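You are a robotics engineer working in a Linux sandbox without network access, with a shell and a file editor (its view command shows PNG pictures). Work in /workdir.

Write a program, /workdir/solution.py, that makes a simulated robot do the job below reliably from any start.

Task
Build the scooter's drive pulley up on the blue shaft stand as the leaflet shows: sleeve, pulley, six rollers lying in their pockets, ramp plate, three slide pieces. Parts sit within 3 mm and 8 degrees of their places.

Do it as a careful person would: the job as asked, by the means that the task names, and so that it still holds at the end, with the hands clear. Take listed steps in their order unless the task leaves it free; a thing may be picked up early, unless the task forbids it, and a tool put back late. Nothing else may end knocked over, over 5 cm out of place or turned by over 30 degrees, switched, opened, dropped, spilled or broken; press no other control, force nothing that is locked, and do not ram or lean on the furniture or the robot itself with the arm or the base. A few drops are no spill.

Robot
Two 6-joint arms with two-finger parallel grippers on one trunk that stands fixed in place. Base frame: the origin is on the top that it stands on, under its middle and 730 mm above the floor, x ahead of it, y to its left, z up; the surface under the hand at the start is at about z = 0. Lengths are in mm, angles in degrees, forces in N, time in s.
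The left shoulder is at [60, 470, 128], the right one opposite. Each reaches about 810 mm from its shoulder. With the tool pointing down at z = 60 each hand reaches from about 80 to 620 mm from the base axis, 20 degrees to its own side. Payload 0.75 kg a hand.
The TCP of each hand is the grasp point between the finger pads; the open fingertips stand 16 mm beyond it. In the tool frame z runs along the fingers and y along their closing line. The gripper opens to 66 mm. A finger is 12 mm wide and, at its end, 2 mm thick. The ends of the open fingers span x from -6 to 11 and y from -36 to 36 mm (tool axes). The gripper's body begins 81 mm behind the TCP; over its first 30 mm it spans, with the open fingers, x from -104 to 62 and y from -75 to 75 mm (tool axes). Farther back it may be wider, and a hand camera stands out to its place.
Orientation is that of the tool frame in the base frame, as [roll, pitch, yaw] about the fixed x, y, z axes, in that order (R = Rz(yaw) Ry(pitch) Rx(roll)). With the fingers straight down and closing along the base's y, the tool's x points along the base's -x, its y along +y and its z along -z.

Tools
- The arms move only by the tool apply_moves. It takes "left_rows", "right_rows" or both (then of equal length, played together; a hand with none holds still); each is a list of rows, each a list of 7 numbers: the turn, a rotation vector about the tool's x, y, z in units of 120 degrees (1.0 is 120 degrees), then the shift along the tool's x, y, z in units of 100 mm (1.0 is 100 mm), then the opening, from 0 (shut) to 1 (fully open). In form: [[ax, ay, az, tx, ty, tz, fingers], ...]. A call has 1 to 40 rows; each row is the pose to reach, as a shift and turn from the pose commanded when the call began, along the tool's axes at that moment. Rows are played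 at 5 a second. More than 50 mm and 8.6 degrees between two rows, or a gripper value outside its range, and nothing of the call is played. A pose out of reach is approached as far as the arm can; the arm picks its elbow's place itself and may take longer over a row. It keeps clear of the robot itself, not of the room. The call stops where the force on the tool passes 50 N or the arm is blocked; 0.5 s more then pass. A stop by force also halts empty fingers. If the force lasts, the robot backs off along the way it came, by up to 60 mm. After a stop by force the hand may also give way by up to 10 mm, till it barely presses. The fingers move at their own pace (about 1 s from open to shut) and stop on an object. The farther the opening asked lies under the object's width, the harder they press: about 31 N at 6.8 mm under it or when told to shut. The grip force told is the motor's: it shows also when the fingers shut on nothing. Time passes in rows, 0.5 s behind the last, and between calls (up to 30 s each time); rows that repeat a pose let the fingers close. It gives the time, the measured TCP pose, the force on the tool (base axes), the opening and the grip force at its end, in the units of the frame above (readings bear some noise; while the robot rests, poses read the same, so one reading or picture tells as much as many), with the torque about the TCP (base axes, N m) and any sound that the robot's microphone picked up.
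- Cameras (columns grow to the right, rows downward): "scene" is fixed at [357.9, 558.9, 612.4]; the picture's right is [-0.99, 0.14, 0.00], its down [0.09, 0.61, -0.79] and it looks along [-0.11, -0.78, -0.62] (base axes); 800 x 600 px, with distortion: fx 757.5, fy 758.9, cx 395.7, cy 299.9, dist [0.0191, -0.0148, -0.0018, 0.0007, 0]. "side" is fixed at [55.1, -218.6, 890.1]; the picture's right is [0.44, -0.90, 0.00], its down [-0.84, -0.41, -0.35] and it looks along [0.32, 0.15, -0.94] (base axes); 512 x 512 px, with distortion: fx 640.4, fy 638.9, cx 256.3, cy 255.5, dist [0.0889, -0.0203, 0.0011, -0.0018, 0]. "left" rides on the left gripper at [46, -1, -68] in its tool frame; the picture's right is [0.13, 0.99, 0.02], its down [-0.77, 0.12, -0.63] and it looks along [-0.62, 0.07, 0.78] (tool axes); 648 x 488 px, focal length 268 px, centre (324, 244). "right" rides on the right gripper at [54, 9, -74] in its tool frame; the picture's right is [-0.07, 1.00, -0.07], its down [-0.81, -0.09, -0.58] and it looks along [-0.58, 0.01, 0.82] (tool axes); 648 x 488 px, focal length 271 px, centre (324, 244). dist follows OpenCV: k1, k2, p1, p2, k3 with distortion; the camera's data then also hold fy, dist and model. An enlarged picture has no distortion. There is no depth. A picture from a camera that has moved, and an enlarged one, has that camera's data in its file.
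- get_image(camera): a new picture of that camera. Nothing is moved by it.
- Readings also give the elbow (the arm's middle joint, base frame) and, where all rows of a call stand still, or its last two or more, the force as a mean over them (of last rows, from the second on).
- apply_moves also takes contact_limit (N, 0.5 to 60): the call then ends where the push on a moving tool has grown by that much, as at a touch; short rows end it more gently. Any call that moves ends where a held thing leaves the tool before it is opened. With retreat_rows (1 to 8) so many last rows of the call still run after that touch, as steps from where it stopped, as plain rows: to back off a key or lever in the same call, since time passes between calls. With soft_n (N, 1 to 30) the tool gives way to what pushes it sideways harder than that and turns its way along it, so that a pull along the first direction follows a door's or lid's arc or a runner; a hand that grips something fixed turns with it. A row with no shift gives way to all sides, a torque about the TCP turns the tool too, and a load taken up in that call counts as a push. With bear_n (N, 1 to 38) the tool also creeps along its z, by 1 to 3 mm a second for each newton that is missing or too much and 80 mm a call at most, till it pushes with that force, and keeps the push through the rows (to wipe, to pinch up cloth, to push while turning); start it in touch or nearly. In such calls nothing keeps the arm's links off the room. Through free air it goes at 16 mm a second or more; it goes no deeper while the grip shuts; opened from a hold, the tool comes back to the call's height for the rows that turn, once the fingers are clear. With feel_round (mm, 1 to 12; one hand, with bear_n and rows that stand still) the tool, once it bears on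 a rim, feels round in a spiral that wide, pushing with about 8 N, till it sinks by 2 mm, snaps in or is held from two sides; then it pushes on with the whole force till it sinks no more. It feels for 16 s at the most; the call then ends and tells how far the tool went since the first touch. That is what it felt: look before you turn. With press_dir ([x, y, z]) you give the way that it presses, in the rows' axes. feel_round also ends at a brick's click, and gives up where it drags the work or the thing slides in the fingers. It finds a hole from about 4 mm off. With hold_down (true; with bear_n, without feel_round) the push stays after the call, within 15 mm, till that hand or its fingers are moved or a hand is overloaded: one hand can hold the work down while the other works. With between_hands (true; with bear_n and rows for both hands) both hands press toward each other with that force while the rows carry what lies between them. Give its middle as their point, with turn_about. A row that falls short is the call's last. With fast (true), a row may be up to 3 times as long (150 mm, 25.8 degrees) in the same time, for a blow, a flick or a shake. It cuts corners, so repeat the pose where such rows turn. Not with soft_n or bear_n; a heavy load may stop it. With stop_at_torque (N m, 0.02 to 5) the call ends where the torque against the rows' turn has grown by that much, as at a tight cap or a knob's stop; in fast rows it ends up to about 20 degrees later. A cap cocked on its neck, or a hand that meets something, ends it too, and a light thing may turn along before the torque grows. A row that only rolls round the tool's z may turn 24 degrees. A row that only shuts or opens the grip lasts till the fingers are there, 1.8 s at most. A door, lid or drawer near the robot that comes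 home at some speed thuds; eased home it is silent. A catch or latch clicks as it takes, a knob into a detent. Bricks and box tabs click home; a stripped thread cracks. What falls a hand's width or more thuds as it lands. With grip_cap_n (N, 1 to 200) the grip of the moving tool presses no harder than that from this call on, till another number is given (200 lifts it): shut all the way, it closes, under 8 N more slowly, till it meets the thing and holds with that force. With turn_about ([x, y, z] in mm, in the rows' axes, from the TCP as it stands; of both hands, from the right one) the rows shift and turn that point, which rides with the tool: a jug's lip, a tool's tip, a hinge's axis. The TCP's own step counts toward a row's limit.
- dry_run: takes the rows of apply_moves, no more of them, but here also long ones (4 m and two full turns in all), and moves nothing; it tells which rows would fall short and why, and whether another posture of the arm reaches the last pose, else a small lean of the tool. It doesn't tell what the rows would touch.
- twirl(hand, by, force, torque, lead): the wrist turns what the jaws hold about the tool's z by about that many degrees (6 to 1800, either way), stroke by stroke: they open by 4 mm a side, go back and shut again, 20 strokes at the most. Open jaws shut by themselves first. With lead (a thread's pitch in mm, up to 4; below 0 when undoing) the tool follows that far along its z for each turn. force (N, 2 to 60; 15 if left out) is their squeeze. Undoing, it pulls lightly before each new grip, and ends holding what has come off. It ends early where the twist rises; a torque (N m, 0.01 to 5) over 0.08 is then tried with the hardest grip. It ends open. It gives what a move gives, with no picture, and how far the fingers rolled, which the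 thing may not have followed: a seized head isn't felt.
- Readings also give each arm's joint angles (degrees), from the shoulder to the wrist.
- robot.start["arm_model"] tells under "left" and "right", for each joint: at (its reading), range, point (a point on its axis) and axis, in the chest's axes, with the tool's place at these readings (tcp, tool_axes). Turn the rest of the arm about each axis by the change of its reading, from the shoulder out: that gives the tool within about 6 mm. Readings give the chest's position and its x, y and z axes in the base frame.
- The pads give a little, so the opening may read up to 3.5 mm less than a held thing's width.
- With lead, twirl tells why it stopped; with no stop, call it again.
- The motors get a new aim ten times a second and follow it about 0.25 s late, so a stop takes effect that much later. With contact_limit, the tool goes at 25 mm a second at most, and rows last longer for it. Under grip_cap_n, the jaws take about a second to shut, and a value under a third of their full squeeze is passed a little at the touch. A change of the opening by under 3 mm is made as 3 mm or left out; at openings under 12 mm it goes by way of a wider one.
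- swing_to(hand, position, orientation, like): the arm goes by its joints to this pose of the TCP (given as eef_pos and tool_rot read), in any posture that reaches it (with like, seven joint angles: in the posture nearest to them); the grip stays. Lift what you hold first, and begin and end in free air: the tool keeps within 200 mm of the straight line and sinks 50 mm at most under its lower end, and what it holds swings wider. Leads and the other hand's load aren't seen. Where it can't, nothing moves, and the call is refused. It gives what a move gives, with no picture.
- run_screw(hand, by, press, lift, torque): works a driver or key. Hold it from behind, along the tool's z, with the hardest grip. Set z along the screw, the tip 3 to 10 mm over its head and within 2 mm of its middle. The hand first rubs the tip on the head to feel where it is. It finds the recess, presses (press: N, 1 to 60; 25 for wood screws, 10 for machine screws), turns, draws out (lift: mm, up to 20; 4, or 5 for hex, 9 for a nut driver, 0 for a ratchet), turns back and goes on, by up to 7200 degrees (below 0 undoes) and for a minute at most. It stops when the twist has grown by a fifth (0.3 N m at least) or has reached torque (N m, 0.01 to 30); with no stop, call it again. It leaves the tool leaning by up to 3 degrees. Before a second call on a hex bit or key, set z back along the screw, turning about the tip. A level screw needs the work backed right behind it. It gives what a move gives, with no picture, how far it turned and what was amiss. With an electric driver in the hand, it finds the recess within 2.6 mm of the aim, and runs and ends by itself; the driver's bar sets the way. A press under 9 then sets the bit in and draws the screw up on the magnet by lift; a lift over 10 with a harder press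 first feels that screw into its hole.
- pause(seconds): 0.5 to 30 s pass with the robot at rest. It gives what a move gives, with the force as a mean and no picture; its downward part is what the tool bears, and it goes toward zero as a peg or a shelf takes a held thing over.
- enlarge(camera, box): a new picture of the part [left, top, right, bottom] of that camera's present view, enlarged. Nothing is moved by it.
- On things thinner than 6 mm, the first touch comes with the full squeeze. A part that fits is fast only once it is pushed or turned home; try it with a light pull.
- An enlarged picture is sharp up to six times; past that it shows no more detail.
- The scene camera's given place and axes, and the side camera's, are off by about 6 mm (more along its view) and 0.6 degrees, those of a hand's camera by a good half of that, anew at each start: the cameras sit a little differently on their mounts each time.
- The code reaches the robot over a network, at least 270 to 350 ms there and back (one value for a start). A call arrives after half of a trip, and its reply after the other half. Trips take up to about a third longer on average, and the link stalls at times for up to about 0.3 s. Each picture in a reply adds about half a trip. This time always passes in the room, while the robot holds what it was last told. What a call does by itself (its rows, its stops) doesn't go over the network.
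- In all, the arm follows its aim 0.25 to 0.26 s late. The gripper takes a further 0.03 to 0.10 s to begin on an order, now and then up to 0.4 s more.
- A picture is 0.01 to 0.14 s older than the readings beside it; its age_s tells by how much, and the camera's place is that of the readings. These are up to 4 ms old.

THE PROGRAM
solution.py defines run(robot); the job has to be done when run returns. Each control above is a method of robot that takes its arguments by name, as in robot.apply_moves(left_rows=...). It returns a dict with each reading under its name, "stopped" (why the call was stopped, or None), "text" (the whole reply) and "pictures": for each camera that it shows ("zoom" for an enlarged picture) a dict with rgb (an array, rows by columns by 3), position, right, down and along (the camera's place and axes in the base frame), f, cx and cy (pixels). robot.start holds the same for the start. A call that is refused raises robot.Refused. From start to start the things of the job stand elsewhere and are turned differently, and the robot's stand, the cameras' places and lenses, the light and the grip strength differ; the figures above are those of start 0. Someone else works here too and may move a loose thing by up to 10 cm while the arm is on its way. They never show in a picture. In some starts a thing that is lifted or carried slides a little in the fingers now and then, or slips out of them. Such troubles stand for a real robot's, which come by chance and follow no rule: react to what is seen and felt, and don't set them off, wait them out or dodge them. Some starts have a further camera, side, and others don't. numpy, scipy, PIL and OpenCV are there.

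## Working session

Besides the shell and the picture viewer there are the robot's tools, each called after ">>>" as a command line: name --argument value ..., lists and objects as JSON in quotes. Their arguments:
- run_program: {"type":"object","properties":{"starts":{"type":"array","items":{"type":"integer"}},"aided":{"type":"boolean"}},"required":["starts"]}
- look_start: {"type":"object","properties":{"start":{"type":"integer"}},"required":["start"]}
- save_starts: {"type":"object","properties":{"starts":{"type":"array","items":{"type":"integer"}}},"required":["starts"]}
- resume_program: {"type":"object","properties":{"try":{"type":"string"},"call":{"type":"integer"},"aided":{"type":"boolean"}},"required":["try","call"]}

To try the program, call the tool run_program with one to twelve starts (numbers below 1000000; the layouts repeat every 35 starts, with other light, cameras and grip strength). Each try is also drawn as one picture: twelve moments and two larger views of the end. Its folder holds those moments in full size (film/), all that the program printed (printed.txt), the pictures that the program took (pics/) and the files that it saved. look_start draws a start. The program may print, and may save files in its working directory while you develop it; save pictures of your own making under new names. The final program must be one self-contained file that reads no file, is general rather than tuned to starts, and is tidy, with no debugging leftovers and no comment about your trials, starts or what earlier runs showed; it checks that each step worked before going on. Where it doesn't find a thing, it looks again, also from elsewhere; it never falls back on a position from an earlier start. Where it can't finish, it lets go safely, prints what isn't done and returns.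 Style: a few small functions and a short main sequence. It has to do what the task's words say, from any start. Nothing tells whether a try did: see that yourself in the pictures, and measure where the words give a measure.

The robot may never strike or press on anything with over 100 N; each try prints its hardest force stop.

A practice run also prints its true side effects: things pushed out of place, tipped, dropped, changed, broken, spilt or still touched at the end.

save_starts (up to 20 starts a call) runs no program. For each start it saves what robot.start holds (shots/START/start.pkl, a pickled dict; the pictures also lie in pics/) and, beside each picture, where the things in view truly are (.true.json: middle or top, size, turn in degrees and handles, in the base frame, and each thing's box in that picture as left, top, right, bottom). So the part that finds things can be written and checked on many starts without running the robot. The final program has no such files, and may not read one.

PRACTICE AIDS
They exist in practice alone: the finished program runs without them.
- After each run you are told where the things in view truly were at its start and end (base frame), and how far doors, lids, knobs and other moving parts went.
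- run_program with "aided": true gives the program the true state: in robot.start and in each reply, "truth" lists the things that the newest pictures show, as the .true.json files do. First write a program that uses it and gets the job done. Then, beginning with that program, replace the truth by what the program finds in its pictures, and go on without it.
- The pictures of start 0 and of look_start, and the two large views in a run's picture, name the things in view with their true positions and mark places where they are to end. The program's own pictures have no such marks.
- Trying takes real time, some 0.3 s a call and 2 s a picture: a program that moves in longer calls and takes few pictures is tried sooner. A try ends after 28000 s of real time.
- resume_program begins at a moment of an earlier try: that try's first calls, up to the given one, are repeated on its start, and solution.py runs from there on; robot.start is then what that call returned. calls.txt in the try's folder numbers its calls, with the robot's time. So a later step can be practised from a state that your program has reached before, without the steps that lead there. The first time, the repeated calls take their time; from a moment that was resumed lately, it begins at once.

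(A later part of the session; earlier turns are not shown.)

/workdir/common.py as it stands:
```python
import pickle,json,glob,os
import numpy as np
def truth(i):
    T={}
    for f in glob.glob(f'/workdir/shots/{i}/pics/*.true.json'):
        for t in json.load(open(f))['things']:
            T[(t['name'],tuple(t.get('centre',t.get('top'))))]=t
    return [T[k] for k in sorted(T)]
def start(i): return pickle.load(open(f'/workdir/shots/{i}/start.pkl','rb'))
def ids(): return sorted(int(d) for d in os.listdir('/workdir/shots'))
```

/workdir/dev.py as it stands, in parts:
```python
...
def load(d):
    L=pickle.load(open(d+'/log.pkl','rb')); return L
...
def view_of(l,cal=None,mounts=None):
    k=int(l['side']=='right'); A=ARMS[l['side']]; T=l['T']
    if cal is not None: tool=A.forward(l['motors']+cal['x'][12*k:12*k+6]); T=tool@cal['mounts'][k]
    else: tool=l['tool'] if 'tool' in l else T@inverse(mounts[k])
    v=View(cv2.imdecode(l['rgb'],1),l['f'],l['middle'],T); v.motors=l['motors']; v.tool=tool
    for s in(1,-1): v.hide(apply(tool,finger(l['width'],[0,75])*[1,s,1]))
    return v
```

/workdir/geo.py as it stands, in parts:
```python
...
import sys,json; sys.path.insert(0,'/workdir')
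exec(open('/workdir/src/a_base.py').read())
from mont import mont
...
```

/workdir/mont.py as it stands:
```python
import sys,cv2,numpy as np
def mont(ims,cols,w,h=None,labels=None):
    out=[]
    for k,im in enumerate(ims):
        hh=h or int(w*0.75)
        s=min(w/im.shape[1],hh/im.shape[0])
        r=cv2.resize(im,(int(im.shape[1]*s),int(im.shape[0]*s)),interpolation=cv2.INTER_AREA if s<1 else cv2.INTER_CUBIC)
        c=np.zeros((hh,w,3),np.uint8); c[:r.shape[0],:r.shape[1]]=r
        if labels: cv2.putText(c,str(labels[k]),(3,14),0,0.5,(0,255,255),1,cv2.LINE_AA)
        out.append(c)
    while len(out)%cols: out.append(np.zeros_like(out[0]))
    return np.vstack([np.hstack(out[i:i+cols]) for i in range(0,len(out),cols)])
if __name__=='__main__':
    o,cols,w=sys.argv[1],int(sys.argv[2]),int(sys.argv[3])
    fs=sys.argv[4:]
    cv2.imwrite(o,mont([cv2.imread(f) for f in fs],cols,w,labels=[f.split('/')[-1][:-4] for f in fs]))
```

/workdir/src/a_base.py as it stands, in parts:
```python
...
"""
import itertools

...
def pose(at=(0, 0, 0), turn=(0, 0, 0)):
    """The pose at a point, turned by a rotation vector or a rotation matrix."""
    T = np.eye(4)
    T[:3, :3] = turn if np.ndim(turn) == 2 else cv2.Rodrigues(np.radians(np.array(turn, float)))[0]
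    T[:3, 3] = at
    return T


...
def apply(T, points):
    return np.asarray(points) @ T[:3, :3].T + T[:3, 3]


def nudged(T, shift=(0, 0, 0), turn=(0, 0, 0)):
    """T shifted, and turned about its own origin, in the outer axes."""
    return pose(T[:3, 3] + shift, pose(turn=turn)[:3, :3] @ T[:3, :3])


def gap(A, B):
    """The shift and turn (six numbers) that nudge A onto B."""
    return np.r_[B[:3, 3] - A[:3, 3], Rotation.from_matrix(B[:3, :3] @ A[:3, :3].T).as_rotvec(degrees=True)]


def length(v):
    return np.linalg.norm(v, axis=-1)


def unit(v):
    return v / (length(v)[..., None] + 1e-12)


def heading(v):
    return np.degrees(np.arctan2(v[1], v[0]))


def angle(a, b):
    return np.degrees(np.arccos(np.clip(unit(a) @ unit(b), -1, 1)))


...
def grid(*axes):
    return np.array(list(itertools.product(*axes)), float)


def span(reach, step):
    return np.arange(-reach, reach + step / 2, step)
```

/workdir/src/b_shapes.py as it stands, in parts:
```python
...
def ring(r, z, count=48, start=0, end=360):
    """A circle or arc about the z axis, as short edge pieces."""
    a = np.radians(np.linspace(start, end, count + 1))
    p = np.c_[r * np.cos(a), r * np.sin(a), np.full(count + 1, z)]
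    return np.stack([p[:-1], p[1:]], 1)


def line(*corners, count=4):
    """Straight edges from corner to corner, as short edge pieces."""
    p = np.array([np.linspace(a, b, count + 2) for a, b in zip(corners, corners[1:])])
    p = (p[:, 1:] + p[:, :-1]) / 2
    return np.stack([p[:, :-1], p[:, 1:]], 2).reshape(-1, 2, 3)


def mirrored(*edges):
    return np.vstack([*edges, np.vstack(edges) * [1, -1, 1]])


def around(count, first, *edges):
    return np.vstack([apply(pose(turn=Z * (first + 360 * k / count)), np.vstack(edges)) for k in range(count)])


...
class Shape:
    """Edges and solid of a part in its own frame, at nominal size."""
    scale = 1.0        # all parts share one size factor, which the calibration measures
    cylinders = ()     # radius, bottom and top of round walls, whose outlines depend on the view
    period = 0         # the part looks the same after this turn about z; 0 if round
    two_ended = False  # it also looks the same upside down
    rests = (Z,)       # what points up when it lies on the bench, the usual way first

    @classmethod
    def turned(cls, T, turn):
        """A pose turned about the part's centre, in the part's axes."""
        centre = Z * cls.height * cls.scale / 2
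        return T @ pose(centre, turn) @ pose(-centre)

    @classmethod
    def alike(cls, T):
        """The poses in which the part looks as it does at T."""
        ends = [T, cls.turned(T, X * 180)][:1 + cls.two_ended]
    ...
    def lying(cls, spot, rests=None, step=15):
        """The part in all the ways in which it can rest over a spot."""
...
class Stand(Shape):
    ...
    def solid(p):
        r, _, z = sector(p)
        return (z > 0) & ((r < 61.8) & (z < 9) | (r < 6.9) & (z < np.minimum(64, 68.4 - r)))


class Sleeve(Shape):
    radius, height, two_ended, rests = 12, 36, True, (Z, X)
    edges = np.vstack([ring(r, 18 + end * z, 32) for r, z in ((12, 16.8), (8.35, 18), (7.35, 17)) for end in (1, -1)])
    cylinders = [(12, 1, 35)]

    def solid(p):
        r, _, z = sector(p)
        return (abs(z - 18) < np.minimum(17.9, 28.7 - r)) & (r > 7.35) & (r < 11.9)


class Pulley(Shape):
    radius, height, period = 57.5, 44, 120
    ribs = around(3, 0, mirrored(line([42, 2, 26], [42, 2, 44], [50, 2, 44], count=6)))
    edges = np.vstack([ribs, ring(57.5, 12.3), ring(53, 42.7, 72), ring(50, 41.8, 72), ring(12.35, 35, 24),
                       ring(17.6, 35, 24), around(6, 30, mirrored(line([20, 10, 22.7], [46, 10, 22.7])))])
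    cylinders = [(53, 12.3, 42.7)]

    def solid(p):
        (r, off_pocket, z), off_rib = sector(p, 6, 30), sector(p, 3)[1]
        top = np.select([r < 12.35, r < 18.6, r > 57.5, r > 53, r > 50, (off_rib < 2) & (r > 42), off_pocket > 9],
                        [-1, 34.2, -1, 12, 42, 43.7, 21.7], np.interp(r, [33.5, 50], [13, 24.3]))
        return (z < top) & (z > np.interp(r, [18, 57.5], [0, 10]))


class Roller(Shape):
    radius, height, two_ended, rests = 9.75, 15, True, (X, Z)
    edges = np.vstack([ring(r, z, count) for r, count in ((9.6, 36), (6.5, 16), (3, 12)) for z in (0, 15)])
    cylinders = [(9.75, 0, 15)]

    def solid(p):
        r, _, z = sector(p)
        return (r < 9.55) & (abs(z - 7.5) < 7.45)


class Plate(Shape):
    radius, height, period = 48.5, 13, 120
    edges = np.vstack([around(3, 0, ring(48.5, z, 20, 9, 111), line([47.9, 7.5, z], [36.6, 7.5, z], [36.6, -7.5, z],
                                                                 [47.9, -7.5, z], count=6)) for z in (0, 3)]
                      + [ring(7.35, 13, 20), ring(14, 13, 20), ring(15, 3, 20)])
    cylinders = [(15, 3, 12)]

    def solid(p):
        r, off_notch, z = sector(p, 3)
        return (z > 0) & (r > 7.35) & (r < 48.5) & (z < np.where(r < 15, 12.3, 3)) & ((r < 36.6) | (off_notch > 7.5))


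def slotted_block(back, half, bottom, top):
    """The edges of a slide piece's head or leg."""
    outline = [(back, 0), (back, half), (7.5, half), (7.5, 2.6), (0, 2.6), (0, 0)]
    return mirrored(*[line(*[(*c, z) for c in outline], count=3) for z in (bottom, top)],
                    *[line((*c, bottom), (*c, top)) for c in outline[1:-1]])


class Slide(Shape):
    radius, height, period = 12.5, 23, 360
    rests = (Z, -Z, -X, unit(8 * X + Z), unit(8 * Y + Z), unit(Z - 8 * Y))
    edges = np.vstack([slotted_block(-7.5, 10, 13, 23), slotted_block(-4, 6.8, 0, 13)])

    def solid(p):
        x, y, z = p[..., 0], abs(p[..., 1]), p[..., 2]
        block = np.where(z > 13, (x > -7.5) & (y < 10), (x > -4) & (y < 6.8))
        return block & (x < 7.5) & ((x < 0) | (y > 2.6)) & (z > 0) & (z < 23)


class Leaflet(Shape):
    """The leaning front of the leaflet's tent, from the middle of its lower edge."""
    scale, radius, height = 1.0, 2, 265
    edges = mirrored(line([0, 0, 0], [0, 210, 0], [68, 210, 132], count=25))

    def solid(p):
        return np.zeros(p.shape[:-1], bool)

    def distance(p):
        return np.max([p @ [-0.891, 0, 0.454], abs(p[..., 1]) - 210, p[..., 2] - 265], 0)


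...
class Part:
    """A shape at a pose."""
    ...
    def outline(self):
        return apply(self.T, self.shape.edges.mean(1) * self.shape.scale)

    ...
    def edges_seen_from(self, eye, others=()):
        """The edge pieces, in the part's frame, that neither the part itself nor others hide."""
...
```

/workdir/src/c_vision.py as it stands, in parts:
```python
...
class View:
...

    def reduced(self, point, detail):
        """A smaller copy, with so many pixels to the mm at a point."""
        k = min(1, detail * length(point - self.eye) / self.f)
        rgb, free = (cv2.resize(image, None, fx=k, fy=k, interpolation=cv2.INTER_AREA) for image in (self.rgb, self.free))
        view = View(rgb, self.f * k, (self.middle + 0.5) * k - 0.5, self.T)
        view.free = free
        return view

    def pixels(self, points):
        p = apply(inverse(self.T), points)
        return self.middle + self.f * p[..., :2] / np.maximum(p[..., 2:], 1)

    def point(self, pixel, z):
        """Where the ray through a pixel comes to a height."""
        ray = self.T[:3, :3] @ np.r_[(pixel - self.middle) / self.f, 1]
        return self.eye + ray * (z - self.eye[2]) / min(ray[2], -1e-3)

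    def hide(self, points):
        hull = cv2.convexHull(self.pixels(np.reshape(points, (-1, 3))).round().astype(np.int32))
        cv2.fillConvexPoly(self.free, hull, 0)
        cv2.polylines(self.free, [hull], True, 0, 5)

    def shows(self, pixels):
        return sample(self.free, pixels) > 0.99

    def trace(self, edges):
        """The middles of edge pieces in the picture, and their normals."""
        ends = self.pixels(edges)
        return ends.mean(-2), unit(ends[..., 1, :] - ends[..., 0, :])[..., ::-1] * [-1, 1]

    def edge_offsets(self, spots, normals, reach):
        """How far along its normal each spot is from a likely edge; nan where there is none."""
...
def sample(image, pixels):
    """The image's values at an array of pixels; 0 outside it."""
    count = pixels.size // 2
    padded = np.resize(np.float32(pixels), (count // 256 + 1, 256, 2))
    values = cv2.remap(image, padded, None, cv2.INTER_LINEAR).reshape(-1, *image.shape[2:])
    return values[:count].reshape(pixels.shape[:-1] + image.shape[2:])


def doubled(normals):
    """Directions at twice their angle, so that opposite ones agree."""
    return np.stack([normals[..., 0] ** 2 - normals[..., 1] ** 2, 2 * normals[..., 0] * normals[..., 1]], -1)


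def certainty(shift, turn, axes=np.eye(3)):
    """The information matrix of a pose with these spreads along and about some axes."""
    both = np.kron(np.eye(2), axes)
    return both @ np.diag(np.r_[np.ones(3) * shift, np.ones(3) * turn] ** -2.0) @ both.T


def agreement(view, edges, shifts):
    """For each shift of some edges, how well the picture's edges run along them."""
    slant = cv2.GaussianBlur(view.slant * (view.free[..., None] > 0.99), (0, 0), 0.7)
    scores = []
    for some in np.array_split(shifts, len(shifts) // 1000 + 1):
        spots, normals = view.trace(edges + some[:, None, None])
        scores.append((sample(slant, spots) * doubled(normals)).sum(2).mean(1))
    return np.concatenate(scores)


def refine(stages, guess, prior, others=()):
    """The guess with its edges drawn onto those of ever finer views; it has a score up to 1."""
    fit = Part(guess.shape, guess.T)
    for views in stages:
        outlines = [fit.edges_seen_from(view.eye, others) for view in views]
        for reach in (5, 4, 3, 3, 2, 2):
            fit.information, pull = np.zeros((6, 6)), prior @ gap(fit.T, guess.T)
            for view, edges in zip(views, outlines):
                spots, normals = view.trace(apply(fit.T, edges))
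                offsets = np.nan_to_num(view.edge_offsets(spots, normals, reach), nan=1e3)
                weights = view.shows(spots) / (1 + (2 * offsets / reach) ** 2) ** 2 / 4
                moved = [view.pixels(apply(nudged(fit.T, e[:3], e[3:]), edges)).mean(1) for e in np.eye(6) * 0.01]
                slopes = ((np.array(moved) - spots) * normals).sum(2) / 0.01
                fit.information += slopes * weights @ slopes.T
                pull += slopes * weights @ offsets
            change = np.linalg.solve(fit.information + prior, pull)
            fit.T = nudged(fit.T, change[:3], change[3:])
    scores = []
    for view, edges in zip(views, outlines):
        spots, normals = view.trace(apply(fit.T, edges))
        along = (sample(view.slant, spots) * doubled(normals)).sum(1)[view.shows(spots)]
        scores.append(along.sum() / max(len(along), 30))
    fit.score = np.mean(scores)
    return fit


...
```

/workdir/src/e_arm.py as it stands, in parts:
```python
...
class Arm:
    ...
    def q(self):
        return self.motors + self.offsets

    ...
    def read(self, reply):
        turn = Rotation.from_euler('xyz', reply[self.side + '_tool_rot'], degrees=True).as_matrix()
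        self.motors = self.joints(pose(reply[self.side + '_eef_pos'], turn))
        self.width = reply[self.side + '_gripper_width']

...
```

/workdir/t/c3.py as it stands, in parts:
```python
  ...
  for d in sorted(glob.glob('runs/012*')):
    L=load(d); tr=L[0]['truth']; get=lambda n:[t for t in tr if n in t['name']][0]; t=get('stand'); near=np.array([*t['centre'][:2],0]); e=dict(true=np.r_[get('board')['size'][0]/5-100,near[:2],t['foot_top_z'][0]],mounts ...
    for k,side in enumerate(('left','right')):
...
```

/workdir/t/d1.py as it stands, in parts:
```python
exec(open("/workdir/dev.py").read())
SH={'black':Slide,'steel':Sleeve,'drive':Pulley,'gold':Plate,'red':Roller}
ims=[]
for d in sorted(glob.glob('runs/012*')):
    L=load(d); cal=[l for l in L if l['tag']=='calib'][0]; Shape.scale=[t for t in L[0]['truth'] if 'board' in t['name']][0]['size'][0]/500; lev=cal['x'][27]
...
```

View /workdir/v/b.png

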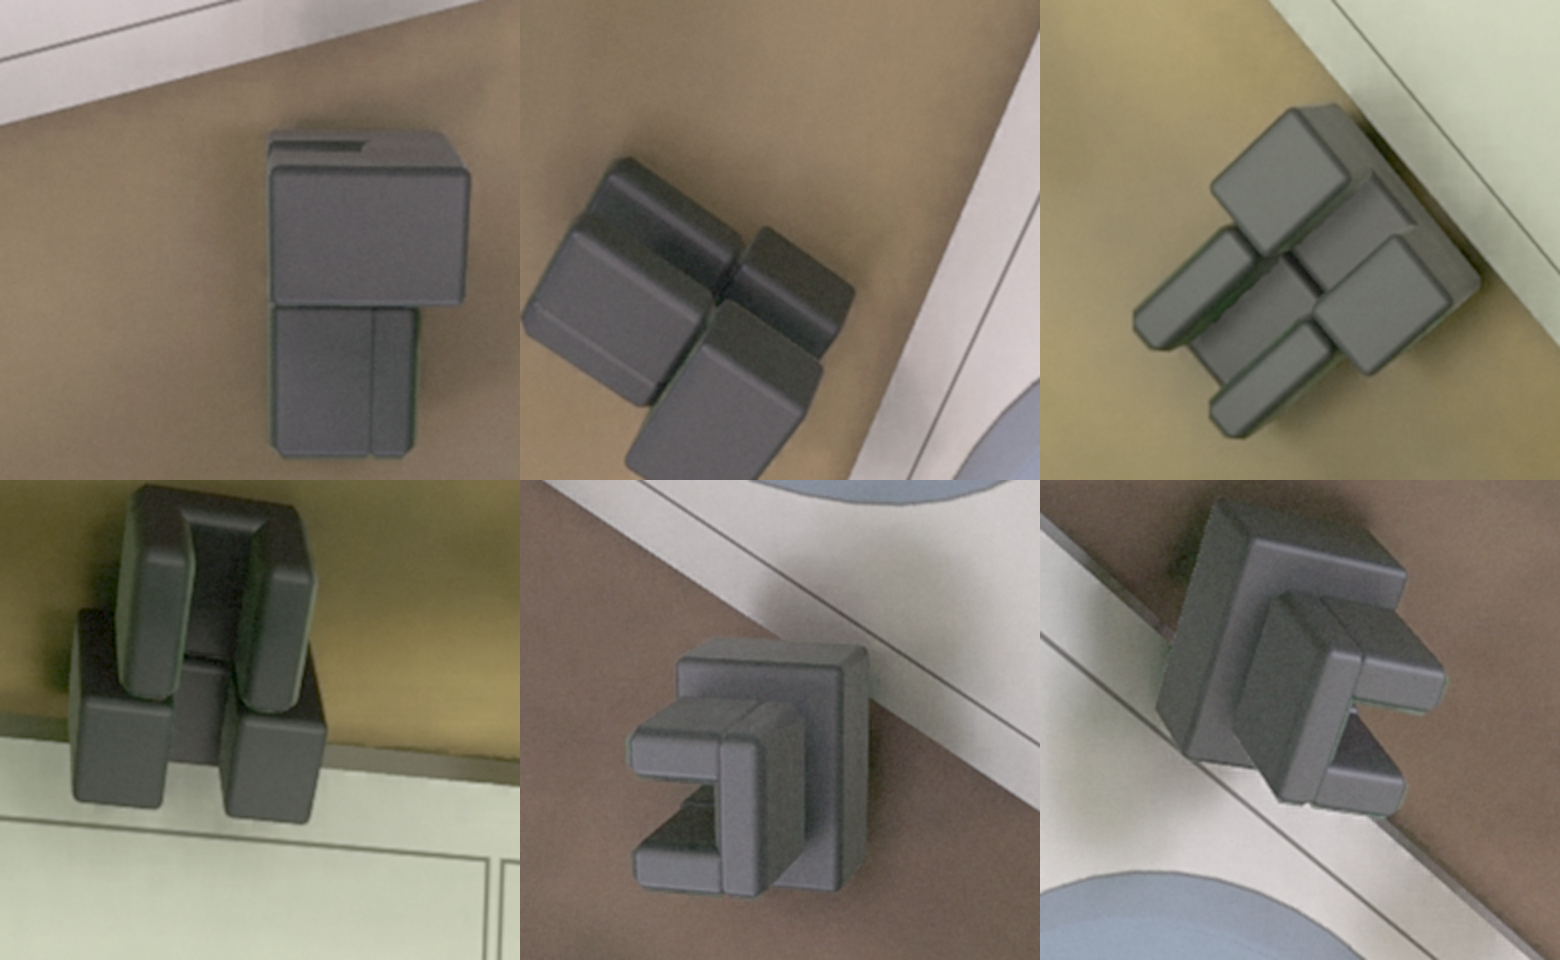

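```bash
cd /workdir && python3 - <<'E'
s=open('src/c_vision.py').read()
a=s.index("def refine(")
s=s[:a]+'''def refine(stages, guess, prior, others):
    """The guess with its edges drawn onto those of a view, in ever finer stages; it has a score up to 1."""
    fit = Part(guess.shape, guess.T)
    for view in stages:
        edges = fit.edges_seen_from(view.eye, others)
        for reach in (4, 4, 3, 3, 2, 2):
            spots, normals = view.trace(apply(fit.T, edges))
            offsets = np.nan_to_num(view.edge_offsets(spots, normals, reach), nan=1e3)
            weights = view.shows(spots) * 150 / (len(edges) + 50) / reach ** 2 / (1 + (2 * offsets / reach) ** 2) ** 2
            moved = [view.pixels(apply(nudged(fit.T, e[:3], e[3:]), edges)).mean(1) for e in np.eye(6) * 0.01]
            slopes = ((np.array(moved) - spots) * normals).sum(2) / 0.01
            fit.information = slopes * weights @ slopes.T + prior
            change = np.linalg.solve(fit.information, slopes * weights @ offsets + prior @ gap(fit.T, guess.T))
            fit.T = nudged(fit.T, change[:3], change[3:])
    scores = []
    for view in stages[-2:]:
        spots, normals = view.trace(apply(fit.T, edges))
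        along = (sample(view.slant, spots) * doubled(normals)).sum(1)[view.shows(spots)]
        scores.append(along.sum() / max(len(along), 30))
    fit.score = np.mean(scores)
    return fit


def fused(fits):
    """One part out of its fits in several views, whose cameras are each a little off."""
    weights = [np.linalg.inv(np.linalg.inv(fit.information) + 0.25 * np.eye(6)) for fit in fits]
    change = np.linalg.solve(sum(weights), sum(w @ gap(fits[-1].T, fit.T) for w, fit in zip(weights, fits)))
    part = Part(fits[0].shape, nudged(fits[-1].T, change[:3], change[3:]))
    part.score, part.fits = np.mean([fit.score for fit in fits]), fits
    return part


def locate(views, guesses, shifts, prior, others=(), keep=3):
    """The best fit that grows out of any of the guesses, each tried at many shifts."""
    details = (1.4, 2.6, 4.5) if guesses[0].shape.radius < 20 else (1, 2, 4)
    stages = [[view.reduced(guesses[0].centre, detail) for detail in details] for view in views]
    ranked = []
    for guess in guesses:
        scores = np.array([agreement(view, apply(guess.T, guess.edges_seen_from(view.eye, others)), shifts)
                           for view, *_ in stages])
        ranked.append((scores.max(1).sum(), [Part(guess.shape, nudged(guess.T, s)) for s in shifts[scores.argmax(1)]]))
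    ranked.sort(key=lambda entry: -entry[0])
    fits = [fused([refine(*pair, prior, others) for pair in zip(stages, starts)]) for _, starts in ranked[:keep]]
    return max(fits, key=lambda fit: fit.score)
'''
s=s.replace('''    slant = cv2.GaussianBlur(view.slant * (view.free[..., None] > 0.99), (0, 0), 0.7)
''','').replace("sample(slant, spots)","sample(view.soft_slant, spots)")
s=s.replace('''    def reduced(''','''    @functools.cached_property
    def soft_slant(self):
        return cv2.GaussianBlur(self.slant * (self.free[..., None] > 0.99), (0, 0), 0.7)

    def reduced(''')
open('src/c_vision.py','w').write(s)
s=open('src/a_base.py').read().replace("import itertools","import functools\nimport itertools"); open('src/a_base.py','w').write(s)
E
cat > t/d2.py <<'E'
exec(open("/workdir/dev.py").read())
def blk(back,front,half,z0,z1,xs,ws):
    o=[(back,0),(back,half),(front,half),(front,ws),(xs,ws),(xs,0)]
    return mirrored(*[line(*[(*c,z) for c in o],count=3) for z in(z0,z1)],*[line((*c,z0),(*c,z1)) for c in o[1:-1]])
def mk_slide(p): Slide.edges=np.vstack([blk(-p.x,p.x,p.w,p.zh,22.8,p.xs,p.ws),blk(p.xl,p.xf,p.wl,p.z0,p.zh,p.xs2,p.ws2)])
def mk_roller(p): Roller.edges=np.vstack([ring(r,7.5+e*z,c) for r,z,c in((p.r1,p.z1,36),(p.r2,p.z2,16),(p.r3,p.z2,12)) for e in(1,-1)]); Roller.cylinders=[(p.r,.5,14.5)]
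def mk_sleeve(p): Sleeve.edges=np.vstack([ring(r,18+e*z,32) for r,z in((p.r1,p.z1),(p.r3,p.z3)) for e in(1,-1)]); Sleeve.cylinders=[(p.r,1,35)]
def mk_pulley(p):
    Pulley.edges=np.vstack([around(3,0,mirrored(line([p.rr,p.wr,26],[p.rr,p.wr,p.zr],[50,p.wr,p.zr],count=6))),ring(p.rf,p.zf),ring(p.ro,p.zo,72),ring(p.ri,p.zi,72),ring(p.rb,p.zb,24),ring(p.rh,p.zh,24),around(6,30,mirrored(line([20,p.wp,22.7],[46,p.wp,22.7])))])
M={'black':(Slide,mk_slide,dict(x=7.3,w=9.8,zh=13.2,xs=0,ws=2.8,xl=-3.8,xf=7.2,wl=6.5,z0=.3,xs2=-.2,ws2=2.9)),
'red':(Roller,mk_roller,dict(r=9.6,r1=9.5,z1=7.,r2=6.3,z2=7.5,r3=3.)),'steel':(Sleeve,mk_sleeve,dict(r=12.,r1=12.,z1=16.8,r3=7.35,z3=17.)),
'drive':(Pulley,mk_pulley,dict(rr=42.,wr=2.,zr=44.,rf=57.5,zf=12.3,ro=53.,zo=42.7,ri=50.,zi=42.,rb=12.35,zb=35.,rh=18.,zh=34.5,wp=9.5))}
class P:
    def __init__(s,d): s.__dict__.update(d)
for name in sys.argv[1:]:
  sh,mk,par=M[name]; mk(P(par)); obs=[]
  for d in sorted(glob.glob('runs/012*')):
    L=load(d); cal=[l for l in L if l['tag']=='calib'][0]; Shape.scale=[t for t in L[0]['truth'] if 'board' in t['name']][0]['size'][0]/500
    st=[t for t in L[0]['truth'] if 'stand' in t['name']][0]; off=cal['x'][25:]-[*st['centre'][:2],st['foot_top_z'][0]]
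    for k,g in itertools.groupby([l for l in L if 'true' in l and l['tag'].startswith(name)],key=lambda l:l['true']['centre']):
        g=list(g); t=g[0]['true']; V=[view_of(l,cal) for l in g]
        if sh is Pulley: V+=[v for v in [view_of(l,cal) for l in L if l['tag']=='survey'] if v.shows(v.pixels(ring(60,20)[:,0]+t['centre'])).mean()>.9][:2]
        G=sh.lying(np.r_[t['centre'][:2],t['foot_top_z'][0]]+off,step=10 if sh.radius<20 else 4)
        f=locate(V,G,grid(span(9,1),span(9,1),[0]),certainty([5,5,2],3),keep=6)
        print(f'{f.score:.2f}/{angle(f.T[:3,2],Z):.0f}/{(heading(f.T[:3,0])-t["yaw"]+180)%360-180:.0f}/{(f.centre-t["centre"]-off)[2]:.1f}',end=' ')
        if f.score>.55: obs+=[[v,q.T,f.T,Shape.scale] for v,q in zip(V,f.fits)]
  names=list(par); n=len(names); p0=dict(par)
  for it,R in enumerate((4,3,3,2,2,2)):
    N=n+6*len(obs); H=np.zeros((N,N)); b=np.zeros(N); sc=[]
    for k,(v,T,T0,s) in enumerate(obs):
        Shape.scale=s; solid=sh.solid; mk(P(par)); vis=Part(sh,T).edges_seen_from(v.eye)
        sh.solid=lambda p:np.zeros(p.shape[:-1],bool); E=Part(sh,T).edges_seen_from(v.eye); ok=(abs(E[:,None]-vis[None]).sum((2,3))<1e-9).any(1)
        u,nn=v.trace(apply(T,E)); d=np.nan_to_num(v.edge_offsets(u,nn,R),nan=1e3); w=ok*v.shows(u)/(1+(2*d/R)**2)**2/3; J=[]; sc.append((abs(d[ok])<1).mean())
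        for m in names: mk(P({**par,m:par[m]+.01})); J.append(v.pixels(apply(T,Part(sh,T).edges_seen_from(v.eye))).mean(1))
        sh.solid=solid
        J+=[v.pixels(apply(nudged(T,e[:3],e[3:]),E)).mean(1) for e in np.eye(6)*.01]; J=((np.array(J)-u)*nn).sum(2)/.01
        idx=np.r_[:n,n+6*k:n+6*k+6]; H[np.ix_(idx,idx)]+=J*w@J.T; b[idx]+=J*w@d; W=certainty(1,2); H[np.ix_(idx[n:],idx[n:])]+=W; b[idx[n:]]+=W@gap(T,T0)
    H[range(n),range(n)]+=2; b[:n]+=2*np.array([p0[m]-par[m] for m in names]); x=np.linalg.solve(H,b)
    for j,m in enumerate(names): par[m]+=x[j]
    for k,o in enumerate(obs): e=x[n+6*k:][:6]; o[1]=nudged(o[1],e[:3],e[3:])
  print('\n',name,{k:round(float(v),2) for k,v in par.items()},np.mean(sc))
E
python3 t/d2.py black & python3 t/d2.py red steel drive > /tmp/o; wait; cat /tmp/o
```

```text
0.82/2/2/0.3 0.87/1/1/1.4 0.87/2/-1/0.6 0.76/1/-1/-1.2 0.77/1/-1/-1.3 0.78/1/-0/-0.1 0.75/0/1/-0.7 0.68/79/-3/-0.8 0.85/0/-4/0.1 0.78/1/-2/0.5 0.74/81/-3/-2.7 0.87/2/1/-0.8 0.81/1/0/-2.1 0.81/1/2/-1.4 0.85/0/0/0.2 0.43/178/10/-2.5 0.73/2/-2/1.2 0.82/1/-1/-0.4 
 black {'x': 7.29, 'w': 9.73, 'zh': 13.15, 'xs': -0.08, 'ws': 2.73, 'xl': -3.88, 'xf': 7.16, 'wl': 6.45, 'z0': 0.47, 'xs2': 0.01, 'ws2': 2.93} 0.7508919263197579
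0.86/88/-87/2.2 0.87/88/-91/1.7 0.80/89/99/-1.1 0.82/89/97/-0.7 0.79/90/-96/0.9 0.82/89/93/0.6 0.87/88/2/1.0 0.72/90/-97/0.2 0.82/88/-93/-0.3 0.84/88/-88/-0.3 0.74/89/85/-0.0 0.83/89/100/0.0 
 red {'r': 9.79, 'r1': 8.99, 'z1': 7.02, 'r2': 6.34, 'z2': 7.76, 'r3': 3.19} 0.7447317568798469
0.83/1/-135/-1.3 0.80/1/105/-2.4 0.77/1/-68/-1.1 0.88/0/103/-1.1 0.80/1/-14/-1.3 0.85/0/143/-1.9 
 steel {'r': 11.91, 'r1': 11.98, 'z1': 16.9, 'r3': 7.27, 'z3': 17.29} 0.8912491524805972
0.63/1/-0/-10.7 0.60/1/-119/-13.1 0.60/1/119/-11.8 0.58/1/-121/-10.2 0.61/1/-122/-11.4 0.56/2/119/-11.5 
 drive {'rr': 42.24, 'wr': 1.87, 'zr': 44.05, 'rf': 56.86, 'zf': 12.21, 'ro': 52.88, 'zo': 42.84, 'ri': 49.74, 'zi': 41.69, 'rb': 12.78, 'zb': 35.2, 'rh': 18.43, 'zh': 34.51, 'wp': 9.54} 0.5892798279907109
```

```bash
cd /workdir && python3 - <<'E'
s=open('src/b_shapes.py').read()
s=s.replace("return apply(self.T, self.shape.edges.mean(1) * self.shape.scale)","return apply(self.T, np.vstack([np.zeros(3), self.shape.edges.mean(1)]) * self.shape.scale)")
a=s.index("def slotted_block"); b=s.index("    return mirrored(*[line(*[(*c, z)")
s=s[:a]+'''def slotted_block(back, front, half, slot, bottom, top):
    """The edges of a slide piece's head or leg."""
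    outline = [(back, 0), (back, half), (front, half), (front, slot), (0, slot), (0, 0)]
'''+s[b:]
s=s.replace("slotted_block(-7.5, 10, 13, 23), slotted_block(-4, 6.8, 0, 13)","slotted_block(-7.3, 7.3, 9.75, 2.75, 13.15, 22.8), slotted_block(-3.9, 7.15, 6.45, 2.9, 0.45, 13.15)")
s=s.replace("np.vstack([ring(r, z, count) for r, count in ((9.6, 36), (6.5, 16), (3, 12)) for z in (0, 15)])","np.vstack([ring(r, 7.5 + end * z, count) for r, z, count in ((9.3, 7.05, 36), (6.35, 7.7, 16), (3.2, 7.7, 12))\n                       for end in (1, -1)])")
s=s.replace("cylinders = [(9.75, 0, 15)]","cylinders = [(9.8, 0.5, 14.5)]").replace("(r < 9.55) & (abs(z - 7.5) < 7.45)","(r < 9.3) & (abs(z - 7.5) < 7.05)")
s=s.replace("((12, 16.8), (8.35, 18), (7.35, 17))","((12, 16.85), (7.3, 17.2))")
open('src/b_shapes.py','w').write(s)
E
python3 t/d2.py drive
```

```text
0.78/1/-0/-2.1 0.80/1/-120/-2.1 0.77/0/119/-1.3 0.80/0/-121/-0.0 0.70/0/-121/0.2 0.79/0/119/-0.9 
 drive {'rr': 42.08, 'wr': 1.51, 'zr': 44.68, 'rf': 57.22, 'zf': 12.14, 'ro': 52.74, 'zo': 42.26, 'ri': 50.33, 'zi': 42.15, 'rb': 12.16, 'zb': 34.83, 'rh': 17.67, 'zh': 34.12, 'wp': 9.76} 0.8546325021786716
```

```bash
cd /workdir && python3 - <<'E'
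s=open('src/b_shapes.py').read()
a=s.index("    ribs = around(3"); b=s.index("    cylinders = [(53")
s=s[:a]+'''    rim = np.vstack([ring(52.8, 42.4, 72), ring(50.25, 42.15, 72)])
    edges = np.vstack([rim, ring(57.25, 12.15), ring(12.2, 34.8, 24), ring(17.7, 34.5, 24),
                       around(3, 0, mirrored(line([42, 1.8, 26], [42, 1.8, 44], [50, 1.8, 44], count=6))),
                       around(6, 30, mirrored(line([20, 9.8, 22.7], [46, 9.8, 22.7])))])
'''+s[b:]
s=s.replace("(off_rib < 2) & (r > 42)","(off_rib < 1.8) & (r > 42)")
s=s.replace("    cylinders = [(12, 1, 35)]","    rim = np.vstack([ring(12, 34.85, 24), ring(7.5, 35.2, 24)])\n    cylinders = [(12, 1, 35)]")
s=s.replace("    cylinders = [(15, 3, 12)]","    rim = np.vstack([ring(48.5, 2), ring(7.35, 13, 16), ring(14.5, 12.5, 16)])\n    cylinders = [(15, 3, 12)]")
s=s.replace('''np.minimum(64, 68.4 - r)))
''','''np.minimum(64, 68.4 - r)))

    def tint(red, green, blue):
        return np.log((blue + 8) / (np.maximum(red, green) + 8))
''')
s=s.replace('''(abs(z - 7.5) < 7.05)
''','''(abs(z - 7.5) < 7.05)

    def tint(red, green, blue):
        return np.log((red + 8) / (green + 8))
''')
s=s.replace('''    @classmethod
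    def turned''','''    def tint(red, green, blue):
        """A mix of the colours that is higher on the part than on wood."""
        return -np.log(np.maximum(red - 0.7 * blue, 0) + 8)

    @classmethod
    def turned''')
s=s.replace("mirrored(line([0, 0, 0], [0, 210, 0], [68, 210, 132], count=25))","mirrored(line([0, 0, 0], [0, 210, 0], [135, 210, 265], count=25))")
open('src/b_shapes.py','w').write(s)
E
cat > src/d_find.py <<'E'


# ---------------------------------------------------------------- finding things in pictures

def peaks(cells, values, least, apart, count):
    """The cells with the highest values, some way apart."""
    found, values = [], values.copy()
    while len(found) < count and len(values) and values.max() > least:
        found.append(cells[values.argmax()])
        values[length(cells - found[-1]) < apart] = least
    return found


def standing_out(view, shape, cells):
    """How much more of a shape's tint there is at each cell than on most of a ring round it."""
    tint = shape.tint(*cv2.split(cv2.GaussianBlur(view.rgb.astype(np.float32), (0, 0), 1)))
    inner, outer = (view.pixels(cells[:, None] + ring(r, 0, 12)[:, 0]) for r in (0.45 * shape.radius, shape.radius + 9))
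    around_it = np.where(view.shows(outer), sample(tint, outer), 9)
    return (sample(tint, inner).mean(1) - np.percentile(around_it, 65, axis=1)) * view.shows(inner).all(1)


def find_leaflet(views, beyond):
    """The leaflet, as the white panel whose lower edge and sides stand out most beyond a point."""
    inside, outside = (mirrored(line([0, 0, 0], [0, half, 0], [68, half, 132], count=15)).mean(1) + lift
                       for half, lift in ((203, [2, 0, 4]), (217, [-4, 0, 0])))
    whites = [np.log(cv2.GaussianBlur(view.rgb.min(2).astype(np.float32), (0, 0), 1.5) + 10) for view in views]

    def contrast(T):
        steps = []
        for view, white in zip(views, whites):
            a, b = view.pixels(apply(T, [inside, outside]))
            steps.append(np.clip(sample(white, a) - sample(white, b), -0.3, 1) * view.shows(a) * view.shows(b))
        return np.sum(steps)

    T = pose(beyond + 170 * X)
    for xs, ys, yaws in ((span(110, 4), [0], span(14, 2)), ([0], span(120, 6), [0]), (span(6, 1), [0], span(3, 0.5))):
        T = max((T @ pose([x, y, 0], Z * yaw) for x, y, yaw in grid(xs, ys, yaws)), key=contrast)
    return Part(Leaflet, T) if contrast(T) > 10 else None


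def candidates(view, shape, cells):
    """Spots on the bench where a view seems to show a shape."""
    spots = []
    if hasattr(shape, 'rim'):
        spots += peaks(cells, agreement(view, shape.rim[::2] * Shape.scale, cells), 0.22, shape.radius, 2)
    if shape.radius < 20:
        spots += peaks(cells, standing_out(view, shape, cells + 11 * Z), 0.22, 15, 8)
    return spots


def find_parts(views, shape, count, cells):
    """Up to so many parts of a shape, on the board or on the table 8 mm below it."""
    fits = []
    for view in views:
        seen = cells[view.shows(view.pixels(cells)) & (unit(view.eye - cells)[:, 2] > 0.68)]
        for spot in candidates(view, shape, seen) if len(seen) else []:
            guesses = shape.lying(spot, step=20 if shape.radius < 20 else 5)
            fits.append(locate([view], guesses, grid(span(6, 1.5), span(6, 1.5), [0, -8]), certainty([4, 4, 1], 2)))
            fits[-1].rank = fits[-1].score
    if shape in (Roller, Slide):
        for fit in fits:
            contrasts = sorted(standing_out(view, shape, fit.centre + grid(span(4, 2), span(4, 2), [0])).max() for view in views)
            fit.rank += min(0.6, np.mean(contrasts[-2:])) - 0.4
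    parts = []
    for fit in sorted(fits, key=lambda fit: -fit.rank):
        if fit.rank > 0.42 and all(length((fit.centre - part.centre)[:2]) > 15 for part in parts):
            parts.append(fit)
    return parts[:count]
E
cat > t/d3.py <<'E'
exec(open("/workdir/dev.py").read())
SH={'drive':Pulley,'gold':Plate,'red':Roller,'steel':Sleeve,'black':Slide}
for d in sys.argv[1:]:
    L=load(d); cal=[l for l in L if l['tag']=='calib'][0]; tr=L[0]['truth']; Shape.scale=1+cal['x'][24]/100
    get=lambda n:[t for t in tr if n in t['name']]
    st=get('stand')[0]; S=cal['x'][25:]; off=S-[*st['centre'][:2],st['foot_top_z'][0]]
    V0=[view_of(l,None,L[0]['mounts']) for l in L if l['tag']=='survey']
    cells=grid(np.arange(120,460,4),span(200,4),[10]); v=np.array([standing_out(V0[k],Stand,cells) for k in(1,4)]); print(d,'stand',v.max(1),cells[v.clip(0).sum(0).argmax()]-S)
    V=[view_of(l,cal) for l in L if l['tag']=='survey']; t0=time.time()
    lf=find_leaflet(V,S-8*Z); t=get('leaflet')[0]; print(' leaflet',gap(pose(np.r_[t['centre'][:2],t['foot_top_z'][0]]+off,Z*(t['yaw']+90))@pose(X*-96.5),lf.T),round(time.time()-t0,1))
    cells=S+grid(np.arange(-160,280,2),span(290,2),[0]); known=[lf,Part(Stand,pose(S))]
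    for n,sh in SH.items():
        for v in V:
            for p in known: v.hide(p.outline())
            v.__dict__.pop('soft_slant',0)
        t0=time.time(); T=get(n); F=find_parts(V,sh,len(T)+2,cells); known=F[:len(T)]; o=[]
        for f in F:
            t=min(T,key=lambda t:length(f.centre-t['centre']-off)); e=f.centre-t['centre']-off
            o.append(f'{f.rank:.2f}/{f.score:.2f} e{length(e[:2]):.0f},{e[2]:.0f}'+(f' y{(heading(f.T[:3,0])-t["yaw"]+sh.period/2)%sh.period-sh.period/2:.0f} t{angle(f.T[:3,2],Z)-t["tilt"]:.0f}' if sh.period else ''))
        print('  ',n,f'{time.time()-t0:.0f}s',' | '.join(o))
E
python3 t/d3.py runs/012_start{35,51,57} > /tmp/o1 & python3 t/d3.py runs/012_start{59,61,62} > /tmp/o; wait; cat /tmp/o1 /tmp/o
```

```text
runs/012_start35 stand [0.8  0.78] [-26.3   -6.08   5.83]
 leaflet [-0.74  1.27  0.    0.    0.    0.  ] 0.4
   drive 5s 0.83/0.83 e1,-0 y-0 t1
   gold 4s 0.79/0.79 e2,0 y0 t0
   red 4s 0.99/0.79 e3,-8 | 0.96/0.76 e3,-0 | 0.95/0.75 e0,-8 | 0.82/0.62 e1,-8 | 0.57/0.64 e1,0 | 0.51/0.31 e13,-1 | 0.49/0.54 e2,0
   steel 7s 0.83/0.83 e2,-8 | 0.58/0.58 e31,-6 | 0.55/0.55 e59,-14
   black 7s 0.95/0.75 e1,-8 y-1 t1 | 0.72/0.52 e6,-12 y34 t90 | 0.71/0.51 e7,-10 y-165 t83 | 0.68/0.48 e19,-8 y-98 t180
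runs/012_start51 stand [0.59 0.74] [ 12.09 -12.27   7.63]
 leaflet [-2.21 -2.   -1.    0.    0.   -0.5 ] 0.4
   drive 5s 0.76/0.76 e3,-1 y0 t0
   gold 5s 0.90/0.90 e1,-0 y-0 t1
   red 5s 1.04/0.84 e5,-9 | 1.02/0.82 e4,-9 | 1.02/0.82 e3,-1 | 0.97/0.77 e1,-1 | 0.91/0.71 e3,-1 | 0.86/0.66 e4,-1
   steel 6s 0.83/0.83 e3,-8 | 0.53/0.53 e158,0 | 0.50/0.50 e143,0
   black 10s 1.05/0.85 e1,-8 y-3 t0 | 0.91/0.71 e2,-8 y-0 t0 | 0.57/0.37 e20,-4 y15 t90 | 0.57/0.37 e21,7 y-102 t180 | 0.52/0.32 e25,7 y98 t180
runs/012_start57 stand [0.66 0.57] [ 3.76 -6.94  4.76]
 leaflet [ 2.74 -3.74  0.    0.    0.   -1.  ] 0.4
   drive 5s 0.83/0.83 e1,-8 y-2 t0
   gold 3s 0.87/0.87 e2,-8 y1 t1
   red 4s 1.02/0.82 e3,-1 | 0.97/0.77 e2,-1 | 0.97/0.77 e3,-1 | 0.94/0.74 e5,-1 | 0.90/0.70 e1,-9
   steel 6s 0.74/0.74 e3,-8 | 0.48/0.48 e72,-14
   black 9s 0.88/0.68 e4,-0 y-5 t0 | 0.84/0.64 e6,-8 y4 t0 | 0.72/0.52 e9,8 y5 t8 | 0.51/0.31 e13,-2 y85 t83
runs/012_start59 stand [0.72 0.68] [-1.1  14.83 12.94]
 leaflet [-0.83 -0.41  0.    0.    0.   -0.5 ] 0.4
   drive 6s 0.82/0.82 e2,-0 y-1 t1
   gold 3s 0.87/0.87 e1,-7 y1 t1
   red 5s 1.04/0.84 e7,0 | 1.00/0.80 e4,-0 | 0.94/0.74 e3,-0 | 0.94/0.75 e7,-8 | 0.86/0.66 e2,-8 | 0.85/0.65 e8,0
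   steel 6s 0.93/0.93 e1,-0 | 0.69/0.69 e344,2
   black 8s 0.93/0.73 e2,0 y6 t0 | 0.79/0.59 e4,0 y78 t15 | 0.73/0.53 e2,0 y10 t1 | 0.56/0.36 e24,8 y-3 t8 | 0.50/0.30 e19,6 y90 t83
runs/012_start61 stand [0.53 0.2 ] [ 23.4  -13.93   1.06]
 leaflet [ 0.44 -1.7   0.    0.    0.   -0.5 ] 0.4
   drive 3s 0.88/0.88 e2,0 y-2 t0
   gold 2s 0.80/0.80 e1,-1 y-0 t1
   red 2s 1.01/0.81 e2,-0 | 0.93/0.73 e1,-0 | 0.86/0.77 e2,-0 | 0.86/0.66 e2,-0 | 0.79/0.59 e2,-0
   steel 6s 0.85/0.85 e3,-0 | 0.43/0.43 e180,2
   black 10s 0.98/0.78 e1,-7 y3 t0 | 0.88/0.68 e4,-7 y4 t1 | 0.87/0.67 e3,-0 y9 t0 | 0.64/0.44 e18,6 y170 t83 | 0.56/0.36 e18,1 y-77 t180
runs/012_start62 stand [0.44 0.05] [11.43 38.1  10.87]
 leaflet [ 1.43 -6.3   0.    0.    0.   -1.  ] 0.4
   drive 6s 0.84/0.84 e7,1 y-1 t1
   gold 6s 0.83/0.83 e3,-7 y-1 t1
   red 4s 0.98/0.78 e8,-8 | 0.96/0.76 e6,-8 | 0.91/0.71 e10,-8 | 0.82/0.62 e1,-8 | 0.75/0.55 e3,-8 | 0.71/0.51 e1,-0 | 0.53/0.47 e9,-2
   steel 6s 0.76/0.76 e7,-0 | 0.50/0.50 e230,-6
   black 7s 0.61/0.41 e8,-0 y-10 t0
```

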